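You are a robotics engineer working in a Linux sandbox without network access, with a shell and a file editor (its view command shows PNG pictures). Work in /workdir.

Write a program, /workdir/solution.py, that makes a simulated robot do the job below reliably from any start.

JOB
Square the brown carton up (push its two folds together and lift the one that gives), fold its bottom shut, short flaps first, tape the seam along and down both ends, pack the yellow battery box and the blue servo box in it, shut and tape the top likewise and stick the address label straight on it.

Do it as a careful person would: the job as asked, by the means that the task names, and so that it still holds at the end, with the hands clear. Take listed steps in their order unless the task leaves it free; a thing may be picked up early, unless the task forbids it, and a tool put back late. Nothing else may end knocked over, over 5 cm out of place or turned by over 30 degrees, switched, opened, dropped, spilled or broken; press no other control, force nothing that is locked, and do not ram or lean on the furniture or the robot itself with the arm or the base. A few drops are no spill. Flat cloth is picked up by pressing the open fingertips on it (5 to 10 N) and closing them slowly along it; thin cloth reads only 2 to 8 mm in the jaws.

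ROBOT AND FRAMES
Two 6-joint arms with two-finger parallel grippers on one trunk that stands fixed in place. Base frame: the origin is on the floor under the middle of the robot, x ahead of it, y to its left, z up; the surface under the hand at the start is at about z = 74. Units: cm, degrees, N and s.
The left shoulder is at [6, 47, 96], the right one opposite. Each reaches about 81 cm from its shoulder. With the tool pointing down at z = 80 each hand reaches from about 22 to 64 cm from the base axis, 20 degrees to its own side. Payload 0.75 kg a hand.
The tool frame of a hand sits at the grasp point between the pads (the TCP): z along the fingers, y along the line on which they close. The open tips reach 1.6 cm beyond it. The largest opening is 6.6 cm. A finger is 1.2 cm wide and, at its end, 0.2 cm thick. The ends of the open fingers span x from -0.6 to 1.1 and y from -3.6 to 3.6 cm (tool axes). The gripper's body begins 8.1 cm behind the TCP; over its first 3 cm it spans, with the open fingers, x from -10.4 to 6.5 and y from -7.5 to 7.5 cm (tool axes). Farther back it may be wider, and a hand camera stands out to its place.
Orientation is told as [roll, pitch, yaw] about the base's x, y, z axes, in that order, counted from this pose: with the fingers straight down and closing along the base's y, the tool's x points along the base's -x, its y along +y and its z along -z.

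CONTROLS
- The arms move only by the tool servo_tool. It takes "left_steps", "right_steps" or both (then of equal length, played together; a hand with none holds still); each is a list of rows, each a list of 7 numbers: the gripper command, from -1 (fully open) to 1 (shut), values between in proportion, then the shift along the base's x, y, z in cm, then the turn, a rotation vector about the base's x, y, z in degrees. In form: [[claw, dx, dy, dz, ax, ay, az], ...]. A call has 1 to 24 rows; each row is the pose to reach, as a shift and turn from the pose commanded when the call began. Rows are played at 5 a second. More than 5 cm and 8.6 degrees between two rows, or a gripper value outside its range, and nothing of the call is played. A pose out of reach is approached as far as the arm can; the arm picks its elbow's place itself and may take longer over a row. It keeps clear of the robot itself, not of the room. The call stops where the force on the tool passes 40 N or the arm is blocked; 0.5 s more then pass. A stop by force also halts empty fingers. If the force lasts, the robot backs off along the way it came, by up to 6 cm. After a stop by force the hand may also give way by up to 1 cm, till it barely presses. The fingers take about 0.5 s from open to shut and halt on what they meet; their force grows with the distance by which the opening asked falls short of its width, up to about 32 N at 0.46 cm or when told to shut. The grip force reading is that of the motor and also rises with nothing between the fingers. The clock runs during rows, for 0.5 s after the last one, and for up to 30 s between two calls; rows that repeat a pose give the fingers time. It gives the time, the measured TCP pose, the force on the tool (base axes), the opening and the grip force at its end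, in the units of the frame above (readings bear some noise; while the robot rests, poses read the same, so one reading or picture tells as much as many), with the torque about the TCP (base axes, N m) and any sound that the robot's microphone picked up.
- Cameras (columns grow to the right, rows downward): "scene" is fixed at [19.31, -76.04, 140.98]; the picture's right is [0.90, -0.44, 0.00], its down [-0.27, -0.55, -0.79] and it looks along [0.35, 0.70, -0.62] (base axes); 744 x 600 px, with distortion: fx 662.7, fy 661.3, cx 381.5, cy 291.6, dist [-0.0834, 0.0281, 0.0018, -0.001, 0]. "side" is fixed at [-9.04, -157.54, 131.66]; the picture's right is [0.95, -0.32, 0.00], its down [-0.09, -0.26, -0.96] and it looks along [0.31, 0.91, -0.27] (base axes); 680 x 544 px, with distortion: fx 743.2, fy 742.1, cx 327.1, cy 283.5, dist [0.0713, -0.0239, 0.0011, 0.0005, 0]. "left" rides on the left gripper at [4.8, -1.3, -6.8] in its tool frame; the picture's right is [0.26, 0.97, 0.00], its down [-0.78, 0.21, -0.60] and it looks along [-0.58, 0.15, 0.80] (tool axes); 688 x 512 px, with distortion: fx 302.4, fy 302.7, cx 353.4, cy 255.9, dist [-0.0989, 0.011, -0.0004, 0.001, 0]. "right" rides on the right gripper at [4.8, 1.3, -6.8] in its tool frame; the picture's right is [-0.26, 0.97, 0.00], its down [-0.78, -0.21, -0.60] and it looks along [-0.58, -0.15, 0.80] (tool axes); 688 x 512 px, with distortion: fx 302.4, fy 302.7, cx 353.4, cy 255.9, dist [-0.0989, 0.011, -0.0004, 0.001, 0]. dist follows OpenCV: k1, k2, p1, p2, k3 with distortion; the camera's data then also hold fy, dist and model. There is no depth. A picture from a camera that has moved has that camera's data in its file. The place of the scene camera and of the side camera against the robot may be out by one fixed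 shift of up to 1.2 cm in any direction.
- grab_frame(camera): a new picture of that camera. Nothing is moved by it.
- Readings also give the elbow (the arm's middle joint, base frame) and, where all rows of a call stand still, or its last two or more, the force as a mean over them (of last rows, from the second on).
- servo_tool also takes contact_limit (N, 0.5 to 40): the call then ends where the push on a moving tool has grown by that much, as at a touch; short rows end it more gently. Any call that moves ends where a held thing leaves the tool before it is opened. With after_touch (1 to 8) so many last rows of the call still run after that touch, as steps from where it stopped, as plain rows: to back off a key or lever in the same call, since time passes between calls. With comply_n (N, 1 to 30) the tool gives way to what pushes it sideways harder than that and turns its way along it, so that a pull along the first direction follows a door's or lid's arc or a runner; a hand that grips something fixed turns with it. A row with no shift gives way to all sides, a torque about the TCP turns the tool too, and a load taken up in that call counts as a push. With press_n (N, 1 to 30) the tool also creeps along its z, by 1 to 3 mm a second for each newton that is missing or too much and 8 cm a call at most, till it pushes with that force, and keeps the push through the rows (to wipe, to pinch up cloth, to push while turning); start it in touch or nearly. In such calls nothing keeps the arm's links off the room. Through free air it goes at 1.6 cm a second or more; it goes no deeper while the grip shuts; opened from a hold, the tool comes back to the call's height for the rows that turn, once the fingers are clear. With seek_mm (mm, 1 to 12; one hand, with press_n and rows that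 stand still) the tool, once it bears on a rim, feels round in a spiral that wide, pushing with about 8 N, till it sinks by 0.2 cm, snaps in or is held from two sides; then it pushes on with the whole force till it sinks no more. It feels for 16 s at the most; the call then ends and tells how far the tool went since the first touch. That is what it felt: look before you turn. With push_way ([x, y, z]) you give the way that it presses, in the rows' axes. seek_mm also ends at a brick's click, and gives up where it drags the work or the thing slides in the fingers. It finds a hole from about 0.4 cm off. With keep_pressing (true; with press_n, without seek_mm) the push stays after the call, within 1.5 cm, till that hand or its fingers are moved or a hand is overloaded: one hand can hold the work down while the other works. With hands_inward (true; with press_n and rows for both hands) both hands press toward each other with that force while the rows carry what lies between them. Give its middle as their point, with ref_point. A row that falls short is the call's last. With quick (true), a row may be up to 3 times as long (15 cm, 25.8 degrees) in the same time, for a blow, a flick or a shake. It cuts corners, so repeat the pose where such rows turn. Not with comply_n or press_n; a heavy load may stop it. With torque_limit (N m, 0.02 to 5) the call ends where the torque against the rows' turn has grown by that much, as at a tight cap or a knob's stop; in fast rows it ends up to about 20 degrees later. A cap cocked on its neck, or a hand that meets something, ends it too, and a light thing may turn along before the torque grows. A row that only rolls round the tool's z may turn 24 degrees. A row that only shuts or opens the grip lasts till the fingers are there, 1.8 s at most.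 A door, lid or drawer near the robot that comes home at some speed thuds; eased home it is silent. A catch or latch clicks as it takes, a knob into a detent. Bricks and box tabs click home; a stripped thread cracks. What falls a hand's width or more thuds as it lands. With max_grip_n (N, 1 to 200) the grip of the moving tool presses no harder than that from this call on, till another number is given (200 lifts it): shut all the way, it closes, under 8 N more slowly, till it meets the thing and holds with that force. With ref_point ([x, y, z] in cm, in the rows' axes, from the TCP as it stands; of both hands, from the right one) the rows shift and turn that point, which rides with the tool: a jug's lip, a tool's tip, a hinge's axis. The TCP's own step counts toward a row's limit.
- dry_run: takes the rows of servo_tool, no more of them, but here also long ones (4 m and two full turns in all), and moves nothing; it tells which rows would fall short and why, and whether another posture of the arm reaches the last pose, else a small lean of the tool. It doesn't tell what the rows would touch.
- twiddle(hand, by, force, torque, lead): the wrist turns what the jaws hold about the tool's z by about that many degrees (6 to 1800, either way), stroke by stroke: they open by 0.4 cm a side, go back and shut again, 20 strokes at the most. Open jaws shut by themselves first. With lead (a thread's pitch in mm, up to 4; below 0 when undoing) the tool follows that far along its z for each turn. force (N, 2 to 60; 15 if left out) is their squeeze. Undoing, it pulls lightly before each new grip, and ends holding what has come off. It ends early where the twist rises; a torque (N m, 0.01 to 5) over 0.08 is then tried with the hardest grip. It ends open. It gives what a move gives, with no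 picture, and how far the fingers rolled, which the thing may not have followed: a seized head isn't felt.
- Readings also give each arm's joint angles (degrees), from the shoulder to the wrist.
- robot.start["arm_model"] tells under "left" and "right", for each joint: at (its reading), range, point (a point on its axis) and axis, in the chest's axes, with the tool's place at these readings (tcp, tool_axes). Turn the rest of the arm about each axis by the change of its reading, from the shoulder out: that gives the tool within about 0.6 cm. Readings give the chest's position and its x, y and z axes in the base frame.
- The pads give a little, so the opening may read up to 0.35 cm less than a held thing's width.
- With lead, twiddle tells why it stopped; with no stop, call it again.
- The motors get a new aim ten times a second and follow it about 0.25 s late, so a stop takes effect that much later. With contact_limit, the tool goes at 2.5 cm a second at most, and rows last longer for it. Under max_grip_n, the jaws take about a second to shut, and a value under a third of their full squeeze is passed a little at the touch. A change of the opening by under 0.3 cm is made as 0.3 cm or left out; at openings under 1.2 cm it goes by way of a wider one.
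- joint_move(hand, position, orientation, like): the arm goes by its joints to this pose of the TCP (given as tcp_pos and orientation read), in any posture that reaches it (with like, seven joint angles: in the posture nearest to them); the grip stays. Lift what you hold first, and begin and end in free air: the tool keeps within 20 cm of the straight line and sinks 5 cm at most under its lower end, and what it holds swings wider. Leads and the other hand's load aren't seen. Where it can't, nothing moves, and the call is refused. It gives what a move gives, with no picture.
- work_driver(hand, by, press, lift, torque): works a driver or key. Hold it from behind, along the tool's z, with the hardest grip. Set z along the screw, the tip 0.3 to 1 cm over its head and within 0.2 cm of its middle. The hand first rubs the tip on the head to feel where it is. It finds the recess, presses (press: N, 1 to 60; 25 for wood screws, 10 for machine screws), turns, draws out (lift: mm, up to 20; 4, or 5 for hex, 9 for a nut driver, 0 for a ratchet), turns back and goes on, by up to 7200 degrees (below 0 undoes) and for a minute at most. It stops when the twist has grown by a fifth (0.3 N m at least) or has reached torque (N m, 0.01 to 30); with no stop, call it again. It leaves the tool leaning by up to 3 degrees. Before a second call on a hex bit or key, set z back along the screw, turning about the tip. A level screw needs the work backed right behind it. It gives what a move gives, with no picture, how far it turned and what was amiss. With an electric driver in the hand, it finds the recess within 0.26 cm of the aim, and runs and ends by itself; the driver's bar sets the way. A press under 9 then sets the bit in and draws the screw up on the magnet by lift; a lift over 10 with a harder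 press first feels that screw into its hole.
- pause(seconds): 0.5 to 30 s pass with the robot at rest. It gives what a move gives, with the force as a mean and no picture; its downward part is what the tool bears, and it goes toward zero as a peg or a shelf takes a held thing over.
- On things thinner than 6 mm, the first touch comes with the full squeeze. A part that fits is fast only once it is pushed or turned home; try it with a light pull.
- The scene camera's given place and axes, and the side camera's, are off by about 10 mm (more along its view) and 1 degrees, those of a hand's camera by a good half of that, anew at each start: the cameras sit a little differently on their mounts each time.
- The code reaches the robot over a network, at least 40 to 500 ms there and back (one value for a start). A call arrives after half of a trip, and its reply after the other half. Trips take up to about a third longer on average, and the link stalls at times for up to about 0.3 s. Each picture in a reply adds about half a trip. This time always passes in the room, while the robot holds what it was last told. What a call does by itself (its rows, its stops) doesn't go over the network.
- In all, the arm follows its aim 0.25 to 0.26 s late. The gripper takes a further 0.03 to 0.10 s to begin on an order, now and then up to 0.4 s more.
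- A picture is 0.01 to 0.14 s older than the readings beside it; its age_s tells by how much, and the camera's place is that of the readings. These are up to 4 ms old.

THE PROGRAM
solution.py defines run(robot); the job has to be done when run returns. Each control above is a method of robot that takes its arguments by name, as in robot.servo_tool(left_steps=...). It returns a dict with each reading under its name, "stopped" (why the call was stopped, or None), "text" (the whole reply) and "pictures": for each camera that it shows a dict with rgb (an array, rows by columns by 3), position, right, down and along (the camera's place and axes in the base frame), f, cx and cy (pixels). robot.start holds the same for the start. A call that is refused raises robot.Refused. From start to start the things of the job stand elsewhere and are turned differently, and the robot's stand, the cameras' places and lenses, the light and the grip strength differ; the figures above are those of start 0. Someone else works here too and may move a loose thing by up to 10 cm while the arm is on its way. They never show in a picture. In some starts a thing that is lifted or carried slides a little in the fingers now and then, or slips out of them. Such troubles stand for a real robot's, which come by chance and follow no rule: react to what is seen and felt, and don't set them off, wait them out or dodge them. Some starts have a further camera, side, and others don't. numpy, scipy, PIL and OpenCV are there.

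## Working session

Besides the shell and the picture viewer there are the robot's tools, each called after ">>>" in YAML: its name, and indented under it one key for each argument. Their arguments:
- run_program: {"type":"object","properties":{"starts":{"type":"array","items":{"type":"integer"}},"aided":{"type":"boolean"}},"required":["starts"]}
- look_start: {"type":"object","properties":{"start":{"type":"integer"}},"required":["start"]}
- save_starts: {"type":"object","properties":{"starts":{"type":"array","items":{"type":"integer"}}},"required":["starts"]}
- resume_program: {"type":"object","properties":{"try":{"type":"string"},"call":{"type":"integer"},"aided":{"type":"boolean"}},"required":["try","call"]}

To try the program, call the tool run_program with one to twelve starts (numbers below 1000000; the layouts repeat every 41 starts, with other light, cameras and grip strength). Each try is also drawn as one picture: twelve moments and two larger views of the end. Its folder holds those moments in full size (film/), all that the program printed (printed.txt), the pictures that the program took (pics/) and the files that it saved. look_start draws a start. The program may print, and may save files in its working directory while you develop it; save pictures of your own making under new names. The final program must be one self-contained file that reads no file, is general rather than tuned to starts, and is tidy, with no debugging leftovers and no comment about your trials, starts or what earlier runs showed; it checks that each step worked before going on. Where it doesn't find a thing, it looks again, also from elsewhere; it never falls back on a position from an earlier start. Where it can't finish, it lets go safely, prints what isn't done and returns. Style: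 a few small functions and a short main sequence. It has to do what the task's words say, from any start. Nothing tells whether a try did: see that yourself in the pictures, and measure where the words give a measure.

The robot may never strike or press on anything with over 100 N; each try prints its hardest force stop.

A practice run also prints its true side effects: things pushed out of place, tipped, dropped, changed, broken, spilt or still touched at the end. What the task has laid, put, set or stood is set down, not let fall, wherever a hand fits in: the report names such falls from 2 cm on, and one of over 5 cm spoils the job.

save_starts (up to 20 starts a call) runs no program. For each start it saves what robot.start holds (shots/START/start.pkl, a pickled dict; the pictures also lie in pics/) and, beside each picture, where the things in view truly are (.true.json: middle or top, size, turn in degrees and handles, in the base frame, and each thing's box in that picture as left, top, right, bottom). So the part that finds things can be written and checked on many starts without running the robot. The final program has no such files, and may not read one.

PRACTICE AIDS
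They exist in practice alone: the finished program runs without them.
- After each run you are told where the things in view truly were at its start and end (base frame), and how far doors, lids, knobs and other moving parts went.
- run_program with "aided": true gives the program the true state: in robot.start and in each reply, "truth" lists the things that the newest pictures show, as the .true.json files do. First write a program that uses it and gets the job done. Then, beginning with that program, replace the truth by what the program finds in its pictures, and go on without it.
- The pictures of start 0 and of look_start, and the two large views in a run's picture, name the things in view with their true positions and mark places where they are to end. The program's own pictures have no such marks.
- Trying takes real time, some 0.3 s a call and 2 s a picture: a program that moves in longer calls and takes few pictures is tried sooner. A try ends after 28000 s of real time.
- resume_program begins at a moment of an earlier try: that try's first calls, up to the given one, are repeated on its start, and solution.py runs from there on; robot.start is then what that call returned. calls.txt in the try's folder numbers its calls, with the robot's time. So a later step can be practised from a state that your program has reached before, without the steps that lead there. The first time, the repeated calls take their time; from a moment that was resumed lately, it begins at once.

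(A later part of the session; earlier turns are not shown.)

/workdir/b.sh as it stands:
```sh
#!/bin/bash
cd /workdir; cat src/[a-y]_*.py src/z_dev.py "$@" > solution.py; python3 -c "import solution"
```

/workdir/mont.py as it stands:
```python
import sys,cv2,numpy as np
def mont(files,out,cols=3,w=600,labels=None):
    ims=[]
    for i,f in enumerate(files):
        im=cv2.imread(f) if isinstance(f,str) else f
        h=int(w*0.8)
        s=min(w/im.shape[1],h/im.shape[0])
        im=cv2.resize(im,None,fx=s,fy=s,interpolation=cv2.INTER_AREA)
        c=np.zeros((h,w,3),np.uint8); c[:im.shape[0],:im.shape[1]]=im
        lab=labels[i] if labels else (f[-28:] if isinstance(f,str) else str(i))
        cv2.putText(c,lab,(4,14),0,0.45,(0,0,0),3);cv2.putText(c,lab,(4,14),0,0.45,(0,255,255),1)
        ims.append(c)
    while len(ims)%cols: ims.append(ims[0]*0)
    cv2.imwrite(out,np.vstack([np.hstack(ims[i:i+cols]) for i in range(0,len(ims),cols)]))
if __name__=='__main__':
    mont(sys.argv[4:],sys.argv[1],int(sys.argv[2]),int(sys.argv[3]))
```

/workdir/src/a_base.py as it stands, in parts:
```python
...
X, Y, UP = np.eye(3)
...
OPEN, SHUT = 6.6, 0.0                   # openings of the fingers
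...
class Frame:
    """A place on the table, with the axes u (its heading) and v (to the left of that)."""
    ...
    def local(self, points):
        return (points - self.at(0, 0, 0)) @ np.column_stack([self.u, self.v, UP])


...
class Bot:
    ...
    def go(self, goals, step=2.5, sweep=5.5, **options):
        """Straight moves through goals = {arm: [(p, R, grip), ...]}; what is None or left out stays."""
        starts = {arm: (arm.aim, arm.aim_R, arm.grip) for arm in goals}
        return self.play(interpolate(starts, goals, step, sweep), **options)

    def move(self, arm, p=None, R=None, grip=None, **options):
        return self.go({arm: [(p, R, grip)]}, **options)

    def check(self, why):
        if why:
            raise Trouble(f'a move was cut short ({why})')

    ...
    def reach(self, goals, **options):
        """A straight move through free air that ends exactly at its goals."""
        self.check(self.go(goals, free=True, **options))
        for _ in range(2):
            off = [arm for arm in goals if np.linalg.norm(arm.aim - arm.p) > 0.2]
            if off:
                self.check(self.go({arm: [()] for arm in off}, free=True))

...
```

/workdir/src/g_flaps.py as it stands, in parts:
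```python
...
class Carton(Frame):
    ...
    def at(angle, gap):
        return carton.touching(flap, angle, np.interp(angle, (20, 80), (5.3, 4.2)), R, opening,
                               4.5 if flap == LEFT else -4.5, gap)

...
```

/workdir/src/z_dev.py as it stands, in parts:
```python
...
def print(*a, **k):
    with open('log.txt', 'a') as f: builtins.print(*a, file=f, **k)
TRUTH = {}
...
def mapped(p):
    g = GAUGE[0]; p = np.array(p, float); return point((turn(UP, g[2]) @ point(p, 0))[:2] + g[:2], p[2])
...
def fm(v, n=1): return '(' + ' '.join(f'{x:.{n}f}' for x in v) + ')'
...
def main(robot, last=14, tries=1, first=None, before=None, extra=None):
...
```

```bash
cd /workdir && cat src/a_base.py
```

```text
"""Sets up a flat carton, tapes its bottom, packs two boxes, tapes its top and sticks the label on.

Lengths are in cm, angles in degrees. A hand's pose is the point between its fingertips and its tool axes.
"""
import contextlib
import functools
import itertools

import cv2
import numpy as np
from scipy import ndimage
from scipy.optimize import least_squares
from scipy.spatial.transform import Rotation

X, Y, UP = np.eye(3)
DOWN = np.diag([-1.0, 1.0, -1.0])       # tool axes with the fingers straight down
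FLIP = np.diag([-1.0, -1.0, 1.0])       # half a roll of the hand
OPEN, SHUT = 6.6, 0.0                   # openings of the fingers
TABLE = 74.0
TIP = 1.6                               # from the TCP to the fingertips
FRICTION = np.array([0.17, 0.38, 0.45, 0.15, 0.3, 0.15])    # by how much each joint trails its command, unloaded
SAG = np.array([0, 1.6, -0.2, 0, 0, 0])                     # and by how much it hangs below it
JOINT_MIN = np.array([-175, -104, 16, -175, -105, -175])
JOINT_MAX = np.array([175, 70, 178, 175, 126, 175])
FINGER = np.array([[-0.6, 0, 0], [1.1, 0, 0], [-0.6, 0.3, 0], [1.1, 0.3, 0],       # from its inner face
                   [3.2, 0, -7], [-3.2, 0, -7], [3.2, 1.9, -7], [-3.2, 1.9, -7]])
PALM = np.array([[x, y, z] for x, half, z in ((1.5, 7.5, -9.7), (-1.5, 7.5, -9.7), (6.5, 2.5, -8.2), (-10.4, 2.1, -11),
                                              (-7, 2.1, -9.7), (0, 3, -21)) for y in (-half, 0, half)])


class Trouble(Exception):
    """A step did not work."""


# ---------------------------------------------------------------- geometry

def unit(v):
    v = np.asarray(v, float)
    return v / np.linalg.norm(v)


def spin(vector):
    """The rotation matrix of a rotation vector."""
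    return cv2.Rodrigues(np.radians(np.asarray(vector, float)))[0]


def turn(axis, angle):
    return spin(unit(axis) * angle)


def rotvec(R):
    return np.degrees(Rotation.from_matrix(R).as_rotvec())


def wrap(angle, period=360):
    return (angle + period / 2) % period - period / 2


def heading(angle):
    return turn(UP, angle) @ X


def bearing(v):
    return np.degrees(np.arctan2(v[1], v[0]))


def point(xy, z):
    return np.array([xy[0], xy[1], z], float)


def tool(z, y):
    """Tool axes with the fingers along z, closing along y."""
    z = unit(z)
    y = unit(np.asarray(y, float) - z * np.dot(y, z))
    return np.column_stack([np.cross(y, z), y, z])


def slant(way, dip):
    """Tool axes with the fingers pointing that way and dipped below the level, the camera underneath."""
    return tool(cos(dip) * unit(way) - sin(dip) * UP, np.cross(UP, way))


def hand_points(p, R, opening=OPEN):
    """Points on the outside of a hand."""
    finger = np.concatenate([a + np.linspace(0, 1, 6)[:, None] * (b - a)
                             for a, b in zip(FINGER[[1, 0, 3, 2]], FINGER[4:])]) + opening / 2 * Y
    return p + np.concatenate([finger, finger * [1, -1, 1], PALM]) @ R.T


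def extent(R, opening, way):
    """How far the fingertips stand out that way from the point between them."""
    tips = FINGER[:4] + opening / 2 * Y
    return (np.concatenate([tips, tips * [1, -1, 1]]) @ R.T @ way).max()


def cos(angle):
    return np.cos(np.radians(angle))


def sin(angle):
    return np.sin(np.radians(angle))


class Frame:
    """A place on the table, with the axes u (its heading) and v (to the left of that)."""

    def __init__(self, pose):
        self.pose = np.array(pose, float)
        self.u, self.v = heading(pose[2]), heading(pose[2] + 90)

    def at(self, u, v, height):
        return point(self.pose, TABLE + height) + u * self.u + v * self.v

    def local(self, points):
        return (points - self.at(0, 0, 0)) @ np.column_stack([self.u, self.v, UP])


# ---------------------------------------------------------------- the arms

class Arm:
    """One arm: its kinematics, where it truly is (p, R), and where it was last sent (aim, aim_R)."""

    def __init__(self, side):
        self.side = side
        self.mirror = np.array([1, 1, 1, 1, 1, 1] if side == 'right' else [-1, 1, 1, -1, 1, -1])
        self.shoulder = np.array([6, -47 * self.mirror[0], 96.0])
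        self.offset = np.zeros(6)       # true joint angles less the readings
        self.mount = np.zeros(6)        # shift and turn of the hand camera on its mount
        self.grip = OPEN
        self.busy = False               # holding the carton down

    def forward(self, q):
        a = q * self.mirror
        upper = spin(a[0] * UP) @ spin(a[1] * Y)
        fore = upper @ spin(a[2] * Y)
        R = fore @ spin(a[3] * UP) @ spin(a[4] * Y) @ spin(a[5] * UP)
        return self.shoulder + upper @ [5.95, 0, 30] + 30 * fore[:, 2] + (20 + TIP) * R[:, 2], R

    def wrist(self, p, R):
        """Where the wrist is at a pose, from the shoulder."""
        return p - (20 + TIP) * R[:, 2] - self.shoulder

    def joints(self, p, R, near=None):
        """The joint angles for a pose, or None beyond reach."""
        w = self.wrist(p, R)
        waist, r, upper = bearing(w), np.hypot(w[0], w[1]), np.hypot(5.95, 30)
        c = (w @ w - upper ** 2 - 900) / (60 * upper)
        if abs(c) > 1:
            return None
        bend, crank = np.arccos(c), np.arctan2(5.95, 30)
        lift = np.degrees(np.arctan2(r, w[2]) - np.arctan2(30 * np.sin(bend), upper + 30 * np.cos(bend)) - crank)
        elbow = np.degrees(bend + crank)
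        M = (spin(waist * UP) @ spin((lift + elbow) * Y)).T @ R
        pitch = np.degrees(np.arccos(np.clip(M[2, 2], -1, 1)))
        q = np.array([waist, lift, elbow, bearing(M[:, 2]), pitch, bearing(M[2] * [-1, 1, 1])])
        both = [wrap(q) * self.mirror, wrap(q + [0, 0, 0, 180, -2 * pitch, 180]) * self.mirror]
        return both[0] if near is None else near + min(wrap(np.array(both) - near), key=lambda d: np.abs(d).sum())

    def slack(self, p, R):
        """How far the nearest joint is from its end at this pose; below 0 it is out of reach."""
        q = self.joints(p, R)
        return -99.0 if q is None else min(np.min(q - JOINT_MIN), np.min(JOINT_MAX - q))

    def ease(self, poses, q=None):
        """How far the joints keep from their ends, and the wrist from locking straight, on a way through the poses."""
        least = 99
        for p, R, *_ in poses:
            q = self.joints(p, R, q)
            if q is None:
                return -99
            least = min(least, *(q - JOINT_MIN), *(JOINT_MAX - q), abs(q[4]) - 8)
        return least

    def easier(self, p, R):
        """These tool axes or the same rolled half a turn, whichever twists the wrist less."""
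        return min(R, R @ FLIP, key=lambda axes: 999 if self.slack(p, axes) < -90 else abs(self.joints(p, axes)[5]))

    def arc(self, end, n):
        """Joint angles that turn evenly to the end ones, with the arm raised where the hand would swing low."""
        t, start = np.linspace(0, 1, n + 1)[:, None], self.q + self.offset
        for rise in range(0, 25, 3):
            angles = start + t * (end - start) - rise * np.sin(np.pi * t) * np.eye(6)[1]
            lowest = np.array([hand_points(*self.forward(q))[:, 2].min() for q in angles])
            if lowest.min() > min(lowest[0], lowest[-1], 100) - 0.7:
                break
        return angles[1:]

    def true_pose(self, q, p, R, offset):
        """Where a pose that is read at these joint angles truly is."""
        (p0, R0), (p1, R1) = self.forward(q), self.forward(q + offset)
        return p + p1 - p0, R1 @ R0.T @ R

    def read(self, reply):
        r = {k[len(self.side) + 1:]: v for k, v in reply.items() if k.startswith(self.side + '_')}
        R = Rotation.from_euler('xyz', r['orientation'], degrees=True).as_matrix() @ DOWN
        self.q = np.delete(np.array(r['joint angles'], float), 2)
        self.reading = (self.q, np.array(r['tcp_pos']) + TIP * R[:, 2], R)
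        self.p, self.R = self.true_pose(*self.reading, self.offset)
        self.force = np.array(r.get('mean force', r['force']), float)
        self.width = r['width']

    def rest(self):
        """After a stop, aim and command are where the hand is."""
        self.aim, self.aim_R = self.p, self.R
        self.told, self.told_R = self.reading[1:]
        self.last, self.lead = self.q + self.offset, np.zeros(6)

    def trim(self):
        """In free air, the next move makes up for what the hand misses its aim by."""
        self.told = self.told + self.p - self.aim
        self.told_R = self.R @ self.aim_R.T @ self.told_R
        self.last = self.q + self.offset

    def commands(self, path):
        """What to tell the arm for a path: less the joints' offsets and sag, and ahead by what friction holds back."""
        out = []
        for p, R, grip in path:
            q = self.joints(p, R, self.last)
            if q is None:
                raise Trouble(f'the {self.side} hand cannot reach {np.round(p)}')
            band = FRICTION + 0.52 * (sin(q[1] + 11) + sin(q[1] + q[2])) * np.eye(6)[1]
            self.lead = np.clip(self.lead + 8 * band * (q - self.last), -band, band)
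            out.append((*self.forward(q - self.offset - SAG + self.lead), grip))
            self.last = q
        return out

    def rows(self, commands):
        """Rows for servo_tool, counted from what the arm was last told."""
        tcp, R0 = self.told - TIP * self.told_R[:, 2], self.told_R
        self.told, self.told_R = commands[-1][:2]
        return [[float(v) for v in (1 - 2 * grip / OPEN, *(p - TIP * R[:, 2] - tcp), *rotvec(R @ R0.T))]
                for p, R, grip in commands]


def interpolate(starts, goals, step, sweep):
    """For each arm, evenly spaced poses from its start through its goals; the arms pass their goals together."""
    paths, now = {arm: [] for arm in goals}, starts
    for k in range(max(map(len, goals.values()))):
        to = {}
        for arm, stops in goals.items():
            stop = tuple(stops[min(k, len(stops) - 1)]) + (None,) * 3
            to[arm] = [old if new is None else new for old, new in zip(now[arm], stop)]
        turns = {arm: rotvec(to[arm][1] @ now[arm][1].T) for arm in goals}
        need = max(max(np.linalg.norm(to[arm][0] - now[arm][0]) / step, np.linalg.norm(turns[arm]) / sweep)
                   for arm in goals)
        for t in np.linspace(0, 1, max(1, int(np.ceil(need - 1e-6))) + 1)[1:]:
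            for arm in goals:
                (p, R, _), (p1, _, grip) = now[arm], to[arm]
                paths[arm].append((p + t * (p1 - p), spin(t * turns[arm]) @ R, grip))
        now = to
    return paths


class Bot:
    """Moves both arms, in true coordinates."""

    def __init__(self, robot):
        self.robot = robot
        self.places, self.parking = {}, {}      # where things were last seen, and where they are out of the way
        self.corner, self.flaps = 2, np.zeros(4)    # the angles of the carton's corners and of its upper flaps
        self.rim = None                         # how high the carton's rim is, once it stands
        self.taped = False                      # whether tape holds its upper flaps
        self.heard = ''
        self.L, self.R = self.arms = Arm('left'), Arm('right')
        self.note(robot.start)
        for arm in self.arms:
            arm.rest()

    def note(self, reply):
        self.reply = reply
        self.heard += ''.join(line for line in reply['text'].splitlines() if line.startswith('heard'))
        for arm in self.arms:
            arm.read(reply)

    def pause(self, seconds=0.5):
        self.note(self.robot.pause(seconds=seconds))

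    def play(self, paths, free=False, **options):
        """Plays a path for each arm. Gives the reason of a stop, or None."""
        commands = interpolate({arm: (arm.told, arm.told_R, arm.grip) for arm in paths},
                               {arm: arm.commands(path) for arm, path in paths.items()}, 4.5, 8)
        for arm, path in paths.items():
            arm.aim, arm.aim_R, arm.grip = path[-1]
        for i in range(0, max(map(len, commands.values())), 24):
            rows = {arm.side + '_steps': arm.rows(c[i:i + 24]) for arm, c in commands.items()}
            self.note(self.robot.servo_tool(**rows, **options))
            why = self.reply['stopped']
            if why or 'out of reach' in self.reply['text']:
                self.recover(self.arms if why else paths, paths)
                return why or 'out of reach'
        if free:
            for arm in paths:
                arm.trim()
        return None

    def recover(self, stopped, moving):
        """A stop takes the commands back to where the hands are; a hand that held the carton down presses again."""
        holds = {arm: [(arm.aim, arm.aim_R)] for arm in stopped if arm.busy and arm not in moving}
        for arm in stopped:
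            arm.rest()
        if holds:
            self.go(holds, step=0.7)

    def go(self, goals, step=2.5, sweep=5.5, **options):
        """Straight moves through goals = {arm: [(p, R, grip), ...]}; what is None or left out stays."""
        starts = {arm: (arm.aim, arm.aim_R, arm.grip) for arm in goals}
        return self.play(interpolate(starts, goals, step, sweep), **options)

    def move(self, arm, p=None, R=None, grip=None, **options):
        return self.go({arm: [(p, R, grip)]}, **options)

    def check(self, why):
        if why:
            raise Trouble(f'a move was cut short ({why})')

    def travel(self, goals, like=None):
        """A move through free air to goals = {arm: (p, R, grip)}, in the usual posture or one like those angles."""
        ends = {arm: arm.joints(p, R, like) for arm, (p, R, _) in goals.items()}
        if any(q is None for q in ends.values()):
            raise Trouble('a pose is out of reach')
        for arm, q in ends.items():
            if q[4] * (arm.q + arm.offset)[4] < 0:
                self.bend_wrist(arm, q)
        n = int(max(np.abs(q - arm.q) @ [1.5, 1.5, 1.2, 0.7, 0.7, 0.7] for arm, q in ends.items()) / 6) + 3
        self.check(self.play({arm: [(*arm.forward(q), goals[arm][2]) for q in arm.arc(ends[arm], n)] for arm in goals},
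                             free=True))

    def bend_wrist(self, arm, end):
        """Goes toward these joint angles till the wrist is bent their way; the straight wrist is passed by joints."""
        angles = arm.arc(end, 30)
        bend = angles[:, 4] * np.sign(end[4])
        if bend[0] < -10:
            self.check(self.play({arm: [(*arm.forward(q), arm.grip) for q in angles[bend < -10]]}))
        q = angles[bend >= min(10, bend[-1])][0] - arm.offset
        p, R = arm.forward(q)
        self.note(self.robot.joint_move(hand=arm.side, position=(p - TIP * R[:, 2]).tolist(),
                                        orientation=Rotation.from_matrix(R @ DOWN).as_euler('xyz', degrees=True).tolist(),
                                        like=np.insert(q, 2, 0).tolist()))
        print('   hop', q, arm.q, self.reply['text'][:80].replace('\n', ' '))  #DEV
        arm.rest()
        arm.told, arm.told_R = p, R

    def reach(self, goals, **options):
        """A straight move through free air that ends exactly at its goals."""
        self.check(self.go(goals, free=True, **options))
        for _ in range(2):
            off = [arm for arm in goals if np.linalg.norm(arm.aim - arm.p) > 0.2]
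            if off:
                self.check(self.go({arm: [()] for arm in off}, free=True))

    def bear(self, arm, force):
        """The hand goes on down until it pushes with that force, or nearly so where the arm is soft."""
        gone = 0
        while gone == 0 or (gone < 3.5 and arm.force[2] < force - 0.5):
            step = np.clip((force - arm.force[2]) / 20, 0.25, 0.7)
            gone += step
            self.check(self.move(arm, arm.aim - step * UP, step=0.5))
        if arm.force[2] < force / 2:
            raise Trouble('the hand meets nothing to press on')

    def land(self, arm, p, most=1.3):
        """The hand comes down by small steps till it meets what is expected at p. Gives how much higher that was."""
        self.reach({arm: [(p + 1.6 * UP,), (p + 0.9 * UP,)]}, step=1)
        free = arm.force[2]
        for height in np.arange(0.5, -most, -0.22):
            if self.move(arm, p + height * UP) or arm.p[2] - arm.aim[2] > 0.5 or arm.force[2] > max(free, 0) + 12:
                break
        print('   landed', arm.side, (arm.p - p)[2].round(2), 'aim', round(height, 2), 'F', free, arm.force[2])  #DEV
        return (arm.p - p) * UP

    def feel(self, arm, p):
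        """The hand lands at p and lifts off again. Gives how much higher than p it has landed."""
        higher = self.land(arm, p)
        self.reach({arm: [(p + higher + 0.9 * UP,)]}, step=0.7)
        return higher

    def grip(self, arm, opening, force=200):
        """Moves only the fingers; what slides between them on the way does not end that. Gives their opening."""
        for _ in range(10):
            why = self.play({arm: [(arm.aim, arm.aim_R, opening)] * 6}, max_grip_n=force)
            if 'held thing' not in (why or ''):
                break
        self.check(why)
        return arm.width
```

```bash
cd /workdir && cat runs/122_start209/log.txt | cut -c1-260 | tail -50; ls runs/122_start209 runs/122_start209/pics | head -60
```

```text
from /workdir/runs/121_start209/10_ck_s2_T445.5.pk 445.5 0.0
   fits [ 38.87  -7.48 -61.5    3.95   1.52] 0.79 [ 38.87  -7.47 -61.5    3.91   1.85] 0.79
[188] seen R(7.4 -9.5 19.0) lag(-0.2 -0.0 -0.2) F(-2 7 -0) btf=-1 lw=2 lsr=7 C(39.0 -7.5 74.2) -61 t0
   hop [ 48.18   8.38 142.98  15.81 -11.57  62.4 ] [ 48.    8.4 142.7  16.5 -11.1  61.7] time_s: 468.4 left_tcp_pos: [27.16, 42.25, 106.33] left_orientation: [2.3, -0.9,
   confirm [ 0.15 -0.57  0.05] 0.63
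   landed right 0.03 aim -0.38 F -6.2 12.7
[212] at edge L(2.4 -1.9 1.0) lag(-0.9 0.0 -1.8) F(-7 -1 12) R(12.4 -9.7 2.1) lag(0.1 0.2 -0.0) F(0 -8 4) bbf=-1 btf=-2 lw=2 lsr=7 C(39.4 -8.4 74.2) -61 t0
[214] flap 15 L(2.4 -1.8 1.0) lag(-1.0 -0.0 -1.8) F(-4 0 12) R(12.6 -9.3 3.8) lag(-0.1 0.5 0.7) F(-1 -4 -14) bbf=-16 btf=-2 lw=2 lsr=7 C(39.5 -8.4 74.2) -61 t0
[216] flap 30 L(2.4 -1.8 1.0) lag(-1.0 -0.1 -1.8) F(0 1 12) R(12.6 -8.6 5.5) lag(-0.1 0.5 0.7) F(1 -3 -12) bbf=-30 btf=-2 lw=2 lsr=7 C(39.5 -8.4 74.2) -61 t0
[218] flap 45 L(2.4 -1.8 1.0) lag(-1.0 -0.1 -1.8) F(-1 1 13) R(12.6 -7.5 6.8) lag(-0.1 0.6 0.8) F(1 -6 -11) bbf=-44 btf=-2 lw=2 lsr=7 C(39.5 -8.4 74.2) -61 t0
[220] flap 55 L(2.4 -1.7 1.0) lag(-1.0 -0.1 -1.8) F(-1 1 10) R(12.6 -6.6 7.7) lag(-0.1 0.6 0.7) F(-1 -6 -8) bbf=-55 btf=-2 lw=2 lsr=7 C(39.5 -8.4 74.2) -61 t0
[222] flap off L(2.4 -1.7 1.1) lag(-1.0 -0.1 -1.8) F(-0 1 12) R(12.9 -12.4 4.2) lag(0.1 -0.1 -0.1) F(0 4 -7) bbf=-26 btf=-2 lw=2 lsr=7 C(39.5 -8.4 74.2) -61 t0
CKPT s2 call 223 time 515.0
[226] before R(15.59 -13.02 1.37) lag(-0.1 0.0 0.0) F(1 0 3) w0.0 bbf=-25.9 rbf=-0.1 lw=2.0 (0.5 0.2 0.2) -61.0 0 flap (17.7 -7.1 0.4) 0
[228] in R(15.44 -9.14 0.98) lag(0.1 0.1 0.2) F(0 -4 5) w0.0 bbf=-27.2 rbf=-0.1 lw=2.0 (0.5 0.2 0.2) -61.0 0 flap (17.7 -7.1 0.4) 0
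[230] down 0.9 R(15.43 -9.06 0.79) lag(0.1 0.1 0.1) F(-0 -4 5) w0.0 bbf=-27.3 rbf=-0.1 lw=2.0 (0.5 0.2 0.2) -61.0 0 flap (17.7 -7.1 0.4) 0
[232] down 0.6 R(15.44 -8.98 0.66) lag(0.1 -0.0 -0.1) F(-1 -4 5) w0.0 bbf=-27.2 rbf=-0.1 lw=2.0 (0.5 0.2 0.2) -61.0 0 flap (17.7 -7.1 0.4) 0
[234] down 0.35 R(15.45 -8.92 0.58) lag(0.1 -0.1 -0.2) F(-0 -6 9) w0.0 bbf=-27.3 rbf=-0.1 lw=2.0 (0.5 0.2 0.2) -61.0 0 flap (17.7 -7.1 0.4) 0
[236] down 0.1 R(15.45 -8.77 0.57) lag(0.0 -0.2 -0.5) F(1 -9 14) w0.0 bbf=-28.4 rbf=-0.1 lw=2.0 (0.5 0.2 0.2) -61.0 0 flap (17.7 -7.1 0.4) 0
   landed left -0.17 aim -0.82 F 4.4 8.7
[249] ready L(-9.1 -4.2 2.7) lag(0.0 -0.1 -0.1) F(-7 -2 3) R(15.4 -8.6 0.4) lag(0.1 -0.4 -0.3) F(0 -5 10) bbf=-30 btf=-3 lw=2 lsr=7 C(39.4 -8.3 74.6) -60 t2
[251] under L(-6.9 -4.3 2.9) lag(0.4 0.1 0.4) F(-14 0 1) R(15.5 -8.5 0.4) lag(0.0 -0.5 -0.3) F(2 -3 8) bbf=-28 btf=-3 lw=4 lsr=7 C(39.5 -8.4 75.0) -60 t4
[253] lifted L(-3.4 -4.4 12.7) lag(0.3 0.2 0.4) F(-6 -0 -3) R(15.5 -8.5 0.4) lag(-0.0 -0.5 -0.3) F(1 -2 7) bbf=-26 btf=-1 lw=34 lsr=7 rbf=2 C(40.4 -10.1 79.9) -59 t34
[255] lowered L(-10.6 -4.3 3.4) lag(0.0 0.1 0.0) F(8 0 -6) R(15.5 -8.5 0.4) lag(-0.0 -0.5 -0.3) F(2 -3 8) bbf=-26 btf=-1 fbf=2 lw=10 lsr=7 rbf=2 C(39.8 -8.7 76.0) -60 t10
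[256] folded R(15.54 -8.50 0.39) lag(-0.0 -0.5 -0.3) F(2 -3 8) w0.0 bbf=-25.9 rbf=1.8 lw=9.9 (0.9 0.4 2.0) -60.0 10 flap (18.0 -7.0 0.2) 0
[268] held R(15.53 -8.42 0.46) lag(-0.0 -0.6 -0.4) F(1 -5 10) w0.0 bbf=-29.6 rbf=-0.1 lw=2.0 (0.8 0.4 0.2) -61.0 0 flap (18.0 -6.9 0.4) 0
[271] up 0.5 R(15.46 -8.85 0.48) lag(0.0 -0.2 0.0) F(-1 7 -8) w0.0 bbf=-30.1 rbf=-0.1 lw=2.0 (0.9 0.3 0.2) -62.0 0 flap (18.0 -7.5 0.4) 0
[273] up 0.9 R(15.44 -9.04 0.60) lag(0.1 0.0 0.3) F(-1 5 -10) w0.0 bbf=-30.9 rbf=1.2 lw=2.0 (1.0 0.2 0.2) -62.0 0 flap (17.9 -7.7 0.5) 0
[275] up 1.3 R(15.40 -9.17 0.91) lag(0.1 0.2 0.4) F(-1 6 -11) w0.0 bbf=-32.6 rbf=4.9 lw=2.0 (1.0 0.1 0.2) -63.0 0 flap (17.9 -7.8 0.7) 0
[277] up 1.7 R(15.36 -9.27 1.14) lag(0.1 0.3 0.6) F(-1 7 -13) w0.0 bbf=-33.9 rbf=7.5 lw=2.0 (1.1 0.0 0.2) -63.0 0 flap (17.9 -7.9 0.9) 0
[280] back -9.5 R(15.29 -9.67 1.18) lag(0.2 0.2 0.5) F(-1 8 -12) w0.0 bbf=-33.8 rbf=7.8 lw=2.0 (1.1 -0.1 0.2) -64.0 0 flap (17.8 -8.3 1.0) 0
[282] back -10 R(15.20 -10.06 1.29) lag(0.3 0.1 0.4) F(-3 9 -13) w0.0 bbf=-33.8 rbf=8.0 lw=2.0 (1.3 -0.3 0.2) -65.0 0 flap (17.8 -8.9 1.0) 0
[284] back -10.5 R(15.10 -10.54 1.36) lag(0.4 0.0 0.3) F(-3 9 -13) w0.0 bbf=-33.9 rbf=8.1 lw=2.0 (1.3 -0.4 0.2) -66.0 0 flap (17.8 -9.3 1.1) 0
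[286] back -11 R(15.06 -10.94 1.44) lag(0.4 -0.1 0.3) F(-5 8 -11) w0.0 bbf=-33.9 rbf=8.0 lw=2.0 (1.5 -0.6 0.3) -67.0 1 flap (17.8 -9.8 1.2) 0
[288] back -12 R(15.05 -11.93 1.44) lag(0.4 -0.1 0.3) F(-5 7 -11) w0.0 bbf=-34.2 rbf=7.7 lw=2.0 (1.9 -1.1 0.3) -69.0 1 flap (17.8 -10.8 1.2) 0
[290] back -13.5 R(15.04 -13.26 1.71) lag(0.5 -0.2 -0.0) F(-4 9 -4) w0.0 bbf=-34.5 rbf=7.8 lw=2.0 (2.4 -1.7 0.4) -72.0 1 flap (17.8 -12.3 1.5) 0
END
runs/122_start209:
00_look.pk
01_ck_s2_T515.0.pk
236_pin_right.png
256_folded_right.png
268_held_right.png
277_up_right.png
290_back_right.png
calls.txt
film
film.png
log.txt
pics
printed.txt
solution.py

runs/122_start209/pics:
221_right.json
221_right.png
226_right.json
226_right.png
240_right.json
240_right.png
251_scene.json
251_scene.png
253_scene.json
253_scene.png
255_scene.json
255_scene.png
257_scene.json
257_scene.png
259_scene.json
259_scene.png
261_scene.json
261_scene.png
265_scene.json
265_scene.png
267_scene.json
267_scene.png
269_scene.json
269_scene.png
271_scene.json
271_scene.png
273_scene.json
273_scene.png
275_scene.json
275_scene.png
276_right.json
276_right.png
288_scene.json
288_scene.png
290_scene.json
290_scene.png
292_scene.json
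292_scene.png
294_scene.json
294_scene.png
295_scene.json
295_scene.png
296_right.json
```

```bash
cd /workdir && python3 mont.py v/a.png 3 560 runs/122_start209/236_pin_right.png runs/122_start209/256_folded_right.png runs/122_start209/268_held_right.png runs/122_start209/277_up_right.png runs/122_start209/290_back_right.png runs/122_start209/pics/295_scene.png
```

```text
(no output)
```

View /workdir/v/a.png

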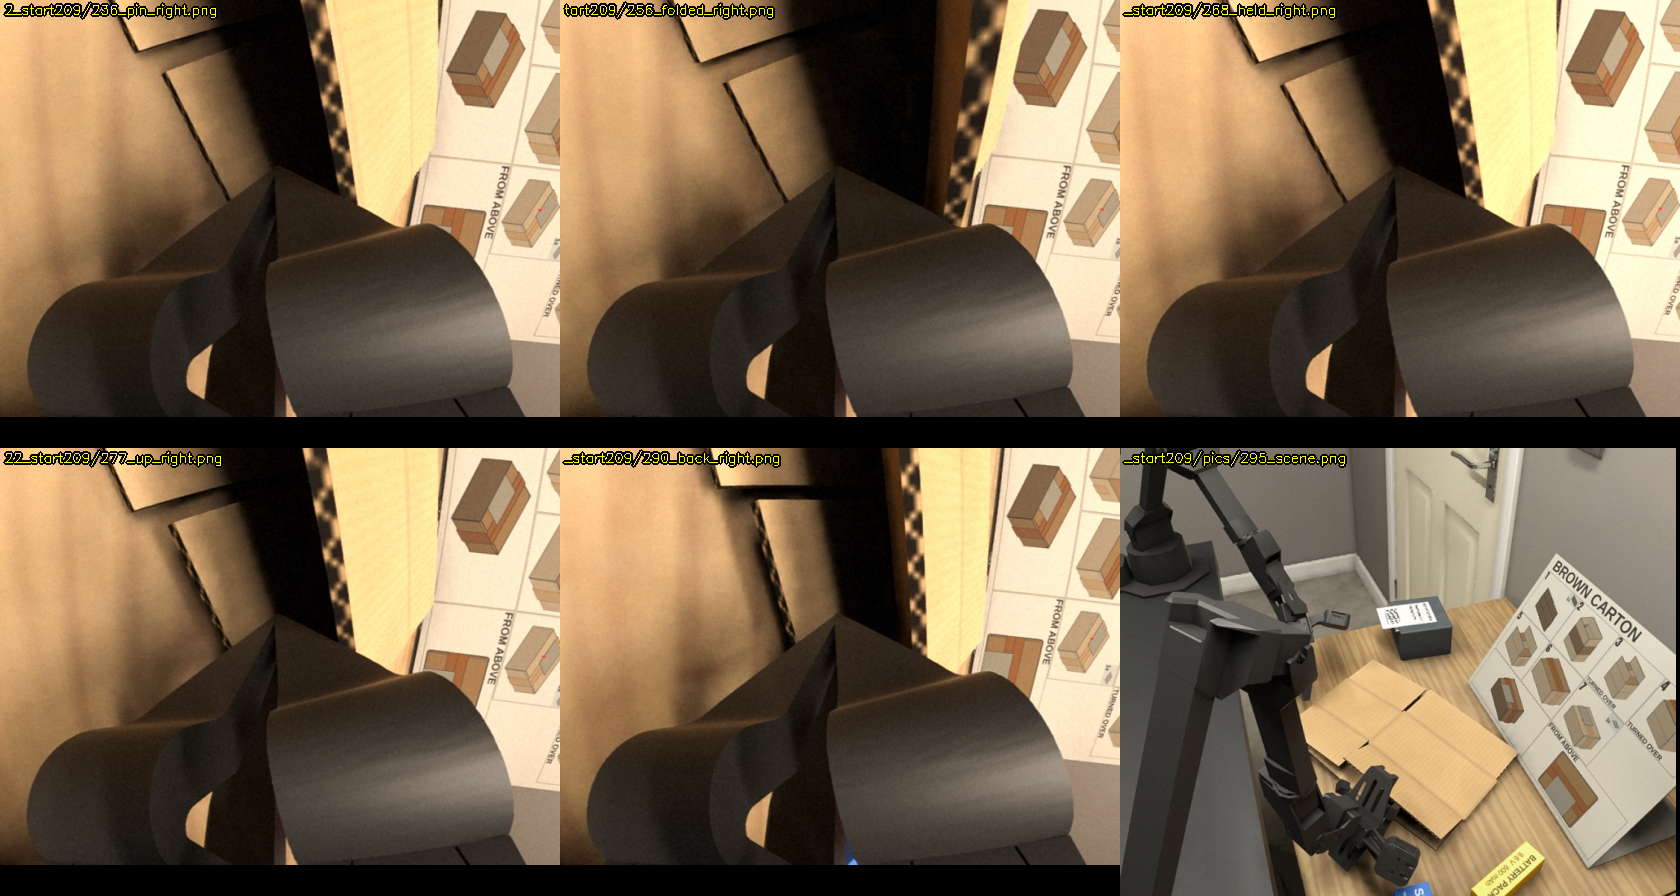

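```bash
cd /workdir
cat src/z_dev.py | sed -n 1,141p | cut -c1-200
```

```text
# ---------------------------------------------------------------- development helpers
import pickle, os, builtins, time, traceback, io
np.set_printoptions(precision=2, suppress=True, linewidth=200)
def print(*a, **k):
    with open('log.txt', 'a') as f: builtins.print(*a, file=f, **k)
TRUTH = {}
class Spy:
    def __init__(s, robot, calls=0):
        s.r, s.calls, s.start, s.Refused = robot, calls, robot.start, robot.Refused; s.see(robot.start); s.time = 0
    def see(s, r):
        for t in r.get('truth') or []: TRUTH[t['name'].replace('brown carton ', '')] = dict(t, call=s.calls)
    def __getattr__(s, name):
        def f(**kw):
            s.calls += 1; r = getattr(s.r, name)(**kw); s.see(r); s.time = r.get('time_s', s.time)
            more = [l[:160] for l in r['text'].split('\n') if 'heard' in l or 'reach' in l or 'left the' in l or 'slid' in l]
            if r.get('stopped') or more: print(f'    ![{s.calls}]', (r.get('stopped') or '')[:90], *more)
            return r
        return f
def _plain(o, memo):
    """program objects as plain data"""
    if isinstance(o, Spy): return None
    if type(o).__name__ in ('Arm', 'Bot', 'View', 'Job', 'Carton', 'Thing', 'Frame'):
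        if id(o) not in memo:
            memo[id(o)] = d = {'__c': type(o).__name__}
            d.update({k: _plain(v, memo) for k, v in o.__dict__.items() if k not in ('cache', 'reply')})
        return memo[id(o)]
    if isinstance(o, dict): return {k: _plain(v, memo) for k, v in o.items()}
    if isinstance(o, (list, tuple)): return type(o)(_plain(v, memo) for v in o)
    return o
def _alive(o, memo):
    if isinstance(o, dict) and '__c' in o:
        if id(o) not in memo:
            memo[id(o)] = x = object.__new__(globals()[o['__c']])
            x.__dict__.update({k: _alive(v, memo) for k, v in o.items() if k != '__c'}); x.cache = {}
        return memo[id(o)]
    if isinstance(o, dict): return {k: _alive(v, memo) for k, v in o.items()}
    if isinstance(o, (list, tuple)): return type(o)(_alive(v, memo) for v in o)
    return o
def keep(tag, what):
    k = len([f for f in os.listdir('.') if f.endswith('.pk')])
    pickle.dump((_plain(what, {}), TRUTH), open(f'{k:02}_{tag}.pk', 'wb'))
def fetch(path):
    what, truth = pickle.load(open(path, 'rb')); return _alive(what, {}), truth
def shot(bot, tag, cams=('scene', 'side')):
    for c in cams:
        try: cv2.imwrite(f'{bot.robot.calls:03}_{tag}_{c}.png', bot.robot.grab_frame(camera=c)['pictures'][c]['rgb'][..., ::-1])
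        except bot.robot.Refused: bot.robot.calls -= 0
def draw(v, faces, im=None):
    im = v.rgb[..., ::-1].copy() if im is None else im
    for f in faces:
        for a, b in zip(f, np.roll(f, -1, 0)):
            P = a + np.linspace(0, 1, max(2, int(np.linalg.norm(b - a) * 2)))[:, None] * (b - a)
            for u in v.project(P)[~hidden(v.p, P, faces)]: cv2.circle(im, tuple(np.round(u * 8).astype(int)), 6, (0, 160, 0), -1, cv2.LINE_AA, 3)
    return im
def tpose(name, T=None):
    t = (T or TRUTH).get(name); return None if t is None else np.array([*t['centre'][:2], t['yaw']])
NAMES = {'carton': 'brown carton', 'gun': 'red tape gun', 'label': 'address label', 'yellow': 'yellow battery box', 'blue': 'blue servo box'}
GAUGE = [np.zeros(3)]
def mapped(p):
    g = GAUGE[0]; p = np.array(p, float); return point((turn(UP, g[2]) @ point(p, 0))[:2] + g[:2], p[2])
def gauge(bot):
    for t in [t for t in bot.robot.start.get('truth') or [] if t['name'] in NAMES.values()]:
        d = np.subtract(TRUTH[t['name'].replace('brown carton ', '')]['centre'], t['centre'])
        if np.linalg.norm(d) > 0.5: print('MOVED early', t['name'], d)
    ns = [n for n in NAMES if bot.places[n] is not None and NAMES[n] in TRUTH]
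    def res(g):
        GAUGE[0] = g; return np.concatenate([(mapped(TRUTH[NAMES[n]]['centre']) - bot.places[n])[:2] for n in ns])
    if ns:
        r = least_squares(res, np.zeros(3), loss='soft_l1', f_scale=0.3); GAUGE[0] = bot.gauge = r.x; print('gauge', r.x, ns, r.fun)
def versus(name, pose, was):
    t = TRUTH.get(NAMES[name])
    if was is not None and np.linalg.norm((pose - was)[:2]) > 2: print('MOVED?', name, was, pose)
    if t: print('   seen', name, pose, 'err', (pose - mapped(t['centre']))[:2], round(wrap(pose[2] - t['yaw'] - GAUGE[0][2], 180), 1), 'z', t['centre'][2])
def fm(v, n=1): return '(' + ' '.join(f'{x:.{n}f}' for x in v) + ')'
def tr(bot, tag=''):
    s = f'[{bot.robot.calls}] {tag}'; F = Frame(bot.places.get('carton', (0, 0, 0)))
    for a in bot.arms:
        if a.p[2] < 99 and abs(a.p[1]) < 40: s += f' {a.side[0].upper()}{fm(F.local(a.p))} lag{fm(F.local(a.aim) - F.local(a.p))} F{fm(F.local(a.force) - F.local(0 * UP), 0)}'
    for n, t in sorted(TRUTH.items()):
        if 'now' in t and abs(t['now']) > 0.9 and n not in ('back wall', 'right wall') and not (getattr(bot, 'rim', 0) == UPRIGHT and 'top' not in n): s += f' {"".join(w[0] for w in n.split())}={t["no
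    t = TRUTH.get('brown carton')
    if t: s += f' C{fm(mapped(t["centre"]))} {t["yaw"] + GAUGE[0][2]:.0f} t{t.get("tilt")}'
    print(s)
def glob_(p):
    import glob; return sorted(glob.glob(p))[-1]
STEP = [0]
def ck(bot, tag):
    if tag == 'mid': tag = f's{STEP[0] - 1}'
    bot.pause(); bot.calls = bot.robot.calls; keep(f'ck_{tag}_T{bot.robot.time:.1f}', bot); print('CKPT', tag, 'call', bot.calls, 'time', bot.robot.time)
def failed(bot):
    print('FAILED at', [l.split('line ')[-1].replace(', in', '') for l in traceback.format_exc().split('\n') if 'line ' in l][1:]); tr(bot); shot(bot, 'fail', ('scene', 'side', 'left', 'right'))
OLD = dict(take_stock=0, park_gun=1, park_boxes=2, squeeze2=3, standup=4, shorts2=5, gun_down=6, over=6, placed_up=7, blue=9, top_shorts=10, top_turned=10)
def restore(robot):
    if robot.start['time_s'] < 1: return Bot(Spy(robot)), 0
    import glob
    c = [(abs(float(f.split('_T')[-1][:-3]) - robot.start['time_s']), f) for f in glob.glob('/workdir/runs/*/*_ck_*_T*.pk')]
    def miss(f): return sum(np.abs(a.q - np.delete(robot.start[a.side + '_joint angles'], 2)).sum() for a in fetch(f)[0].arms)
    path = min([f for d, f in sorted(c)[:6]], key=miss); print('from', path, robot.start['time_s'], miss(path))
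    bot, T = fetch(path); TRUTH.update(T); bot.robot = Spy(robot, bot.calls); GAUGE[0] = getattr(bot, 'gauge', np.zeros(3)); bot.reply = robot.start
    for k, v in dict(heard='', taped=False, corner=2, flaps=np.zeros(4), rim=None).items():
        if not hasattr(bot, k): setattr(bot, k, v)
    if miss(path) > 1:
        bot.note(robot.start)
        for a in bot.arms: a.rest(); a.busy = False; a.grip = OPEN if a.width > 3 else SHUT
    tag = path.split('_ck_')[1].split('_T')[0]
    return bot, (OLD[tag] if tag in OLD else int(tag[1:])) + 1
def main(robot, last=14, tries=1, first=None, before=None, extra=None):
    bot, k0 = restore(robot)
    if before: before(bot)
    for k in range(k0 if first is None else first, last + 1):
        STEP[0] = k; print('==', k, STEPS[k][0], f'(t={bot.robot.time:.0f})')
        try:
            if not attempt(bot, STEPS[k][1], tries): print('GAVE UP'); return
        except Exception: print('BUG', traceback.format_exc()); shot(bot, 'bug'); return
        ck(bot, f's{k}')
    if extra:
        try: extra(bot)
        except Exception: print('BUG', traceback.format_exc()); tr(bot); shot(bot, 'bug', ('scene', 'side', 'left', 'right'))
    print('END')
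def peek(bot, tag=''):
    """fresh truth"""
    bot.robot.grab_frame(camera='scene'); tr(bot, tag)
def gt(bot, tag=''):
    """the gun's roller: aimed, by the hand's pose and by the truth"""
    bot.robot.grab_frame(camera='scene'); c, R = bot.carton, bot.R
    t = TRUTH['red tape gun']; A, r = in_hand(getattr(bot, 'seat', SEAT), ROLLER); top = np.array([0, 0, c.rim + CARD]); G0 = R.R @ A
    def res(x):
        G = spin(x) @ G0; return np.r_[(G @ [-9.33, -1.66, 0] - mapped(t['handles'][0]) + mapped(t['centre'])) / 0.07, (np.degrees(np.arccos(G[2, 2])) - t['tilt']) / 0.4, wrap(bearing(G[:, 0]) - t['ya
    x = least_squares(res, np.zeros(3)).x; true = mapped(t['centre']) + spin(x) @ G0 @ (ROLLER * [1, 1, 0])
    walls = [TRUTH[n] for n in ('left wall', 'right wall')]
    print(f'[{bot.robot.calls}] {tag} aim{fm(c.local(R.aim + R.aim_R @ r) - top)} hand{fm(c.local(R.p + R.R @ r) - top)} true{fm(c.local(true) - top)} rot{fm(G0.T @ x, 0)} F{fm(c.local(R.force) - c.lo
          *[f'{TRUTH[n]["now"]:.0f}' for n in sorted(TRUTH) if n.startswith(('front', 'back')) and 'flap' in n])
def ct(bot, stop):
    bot.robot.grab_frame(camera='scene'); F = stop[0]; w = [mapped(TRUTH[n]['centre']) for n in ('brown carton', 'back wall', 'left wall', 'right wall')]
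    print(f'[{bot.robot.calls}]', fm(stop[1:]), *[f'{a.side[0]} lag{fm(F.local(a.aim) - F.local(a.p))} rot{fm(rotvec(a.aim_R @ a.R.T), 0)} F{a.force @ F.v:.0f} q{fm(a.q[3:], 0)}' for a in bot.arms], '
def bt(bot, colour, tag):
    peek(bot, tag); t = TRUTH[NAMES[colour]]; print('      box', fm(bot.carton.local(mapped(t['centre']))), round(wrap(t['yaw'] + GAUGE[0][2] - bot.carton.pose[2] - 90, 180)), t.get('tilt'), 'age', bo
def lt(bot, tag, cams=('scene',)):
    shot(bot, tag, cams); t = TRUTH['address label']; L = bot.L
    print(f'[{bot.robot.calls}] {tag} L{fm(L.p)} lag{fm(L.aim - L.p)} F{fm(L.force, 0)} w {L.width} q{fm(L.q, 0)} label{fm(mapped(t["centre"]))} {t["yaw"] + GAUGE[0][2]:.1f} t{t.get("tilt")} age {bot.
```

```bash
cd /workdir && cat > /tmp/x2.py <<'E'
def pk(bot, tag):
    bot.robot.grab_frame(camera='scene'); F = Frame(bot.places['carton']); a = bot.R; t = TRUTH['brown carton']
    print(f'[{bot.robot.calls}] {tag} R{fm(F.local(a.p), 2)} lag{fm(F.local(a.aim) - F.local(a.p))} F{fm(F.local(a.force) - F.local(0 * UP), 0)} w{a.width}',
          *[f'{"".join(w[0] for w in n.split())}={TRUTH[n]["now"]:.1f}' for n in ('back bottom flap', 'right bottom flap', 'left wall')], fm(F.local(mapped(t['centre']))), t['yaw'], t.get('tilt'), 'flap', fm(F.local(mapped(TRUTH['right bottom flap']['centre']))))
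def exp(bot):
    carton = Frame(bot.places['carton']); L, R = bot.arms
    bot.reach({R: [(carton.at(15.5, -13, 1.4), None, SHUT)]}, step=0.6)
    bot.check(bot.go({R: [(carton.at(15.5, -9.3, 1.3),)]}, step=0.6)); pk(bot, 'in')
    for z in (0.1, -0.1, -0.3, -0.5, -0.7, -1.0):
        bot.move(R, carton.at(15.5, -9.3, z), step=0.4); pk(bot, f'down {z}')
        bot.move(R, carton.at(15.5, -9.3, 1.5), step=0.4); pk(bot, f'up')
        if TRUTH['right bottom flap']['now'] > 2: break
    else: return
    # try to get free: sideways wiggle, opening
    bot.move(R, carton.at(15.5, -9.3, 2.2), step=0.4); pk(bot, 'higher')
    bot.move(R, carton.at(15.5, -9.3, 3), step=0.4); pk(bot, 'higher')
    bot.move(R, carton.at(15.5, -9.3, 0.6), step=0.4); pk(bot, 'low')
    bot.move(R, carton.at(15.5, -8.3, 0.8), step=0.4); pk(bot, 'forward')
    bot.move(R, carton.at(15.5, -8.3, 1.6), step=0.4); pk(bot, 'up')
def run(robot):
    main(robot, last=-1, extra=exp)
E
./b.sh /tmp/x2.py
```

```text
(no output)
```

>>> resume_program:
  try: "122_start209"
  call: 223
  aided: true

```text
start 209: the program ran to its end; ended at 539 s after 26 calls; force stops 0; side effects: parcel left is still touched; parcel right bottom is still touched; parcel back bottom is still touched; picture: runs/123_start209/film.png
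truly, at the start (base frame, cm): brown carton middle [43.7, -8.9, 74.2], turned -113.0 degrees; yellow battery box middle [39.3, 13.7, 75.7], turned -6.0 degrees; brown carton inside top [40.1, -7.3, 81.3], turned -113.0 degrees; blue servo box middle [28.8, 7.0, 75.4], turned -92.0 degrees; address label middle [53.8, 13.1, 81.5], turned -98.0 degrees; brown carton back bottom flap middle [30.7, -18.5, 75.1], turned to 0.0 degrees (shut 90.0, open 0.0); brown carton front bottom flap middle [36.2, -5.6, 74.2], turned to 0.0 degrees (shut 90.0, open 0.0); brown carton back wall middle [38.1, -21.7, 75.1], turned to 178.0 degrees (shut 90.0, open 0.0); brown carton left bottom flap middle [37.8, -3.0, 74.8], turned to 0.0 degrees (shut 90.0, open 0.0); brown carton right bottom flap middle [29.8, -21.4, 74.4], turned to -0.0 degrees (shut 90.0, open 0.0); brown carton left wall middle [44.9, -6.1, 74.8], turned to 2.0 degrees (shut 90.0, open 0.0); brown carton right wall middle [36.9, -24.5, 74.4], turned to 2.0 degrees (shut 90.0, open 0.0); brown carton back top flap middle [45.6, -24.9, 75.1], turned to 0.0 degrees (shut 90.0, open 0.0); brown carton front top flap middle [51.2, -12.1, 74.2], turned to 0.0 degrees (shut 90.0, open 0.0); brown carton left top flap middle [52.0, -9.2, 74.8], turned to 0.0 degrees (shut 90.0, open 0.0); brown carton right top flap middle [44.0, -27.5, 74.4], turned to -0.0 degrees (shut 90.0, open 0.0)
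truly, at the end (base frame, cm): brown carton middle [38.4, -8.5, 74.2], turned -61.0 degrees; yellow battery box middle [47.6, -43.2, 75.7], turned -161.0 degrees; brown carton inside top [35.0, -10.5, 81.3], turned -61.0 degrees; blue servo box middle [34.3, -43.3, 75.4], turned -96.0 degrees; address label middle [53.8, 13.1, 81.5], turned -98.0 degrees; brown carton back bottom flap middle [38.7, -24.4, 77.0], turned to -32.7 degrees (shut 90.0, open 0.0); brown carton right bottom flap middle [40.1, -27.1, 74.8], turned to 6.7 degrees (shut 90.0, open 0.0); brown carton left wall middle [37.0, -5.9, 74.8], turned to 2.0 degrees (shut 90.0, open 0.0); brown carton front bottom flap middle [31.4, -12.5, 74.2], turned to 0.0 degrees (shut 90.0, open 0.0); brown carton left bottom flap middle [30.2, -9.7, 74.8], turned to 0.0 degrees (shut 90.0, open 0.0); brown carton front top flap middle [45.5, -4.5, 74.2], turned to 0.4 degrees (shut 90.0, open 0.0); brown carton left top flap middle [43.7, -2.1, 74.8], turned to -0.0 degrees (shut 90.0, open 0.0); brown carton back wall middle [45.3, -20.7, 75.1], turned to 178.0 degrees (shut 90.0, open 0.0); brown carton right wall middle [46.8, -23.3, 74.4], turned to 2.0 degrees (shut 90.0, open 0.0); brown carton back top flap middle [52.4, -16.7, 75.1], turned to -1.3 degrees (shut 90.0, open 0.0); brown carton right top flap middle [53.6, -19.5, 74.4], turned to 0.0 degrees (shut 90.0, open 0.0)
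truly, parts that move: brown carton back bottom flap turns from 90 (shut) to 0 (open) degrees: 0 at the start, -55.4 to 0 on the way, -32.7 at the end; brown carton front bottom flap turns from 90 (shut) to 0 (open) degrees: 0 at the start, 0 to 0 on the way, 0 at the end; brown carton back wall turns from 90 (shut) to 0 (open) degrees: 178 at the start, 178 to 178 on the way, 178 at the end; brown carton left bottom flap turns from 90 (shut) to 0 (open) degrees: 0 at the start, 0 to 0 on the way, 0 at the end; brown carton right bottom flap turns from 90 (shut) to 0 (open) degrees: -0 at the start, -0.1 to 9.2 on the way, 6.7 at the end; brown carton left wall turns from 90 (shut) to 0 (open) degrees: 2 at the start, 2 to 2 on the way, 2 at the end; brown carton right wall turns from 90 (shut) to 0 (open) degrees: 2 at the start, 2 to 2 on the way, 2 at the end; brown carton back top flap turns from 90 (shut) to 0 (open) degrees: 0 at the start, -2 to 0 on the way, -1.3 at the end
```

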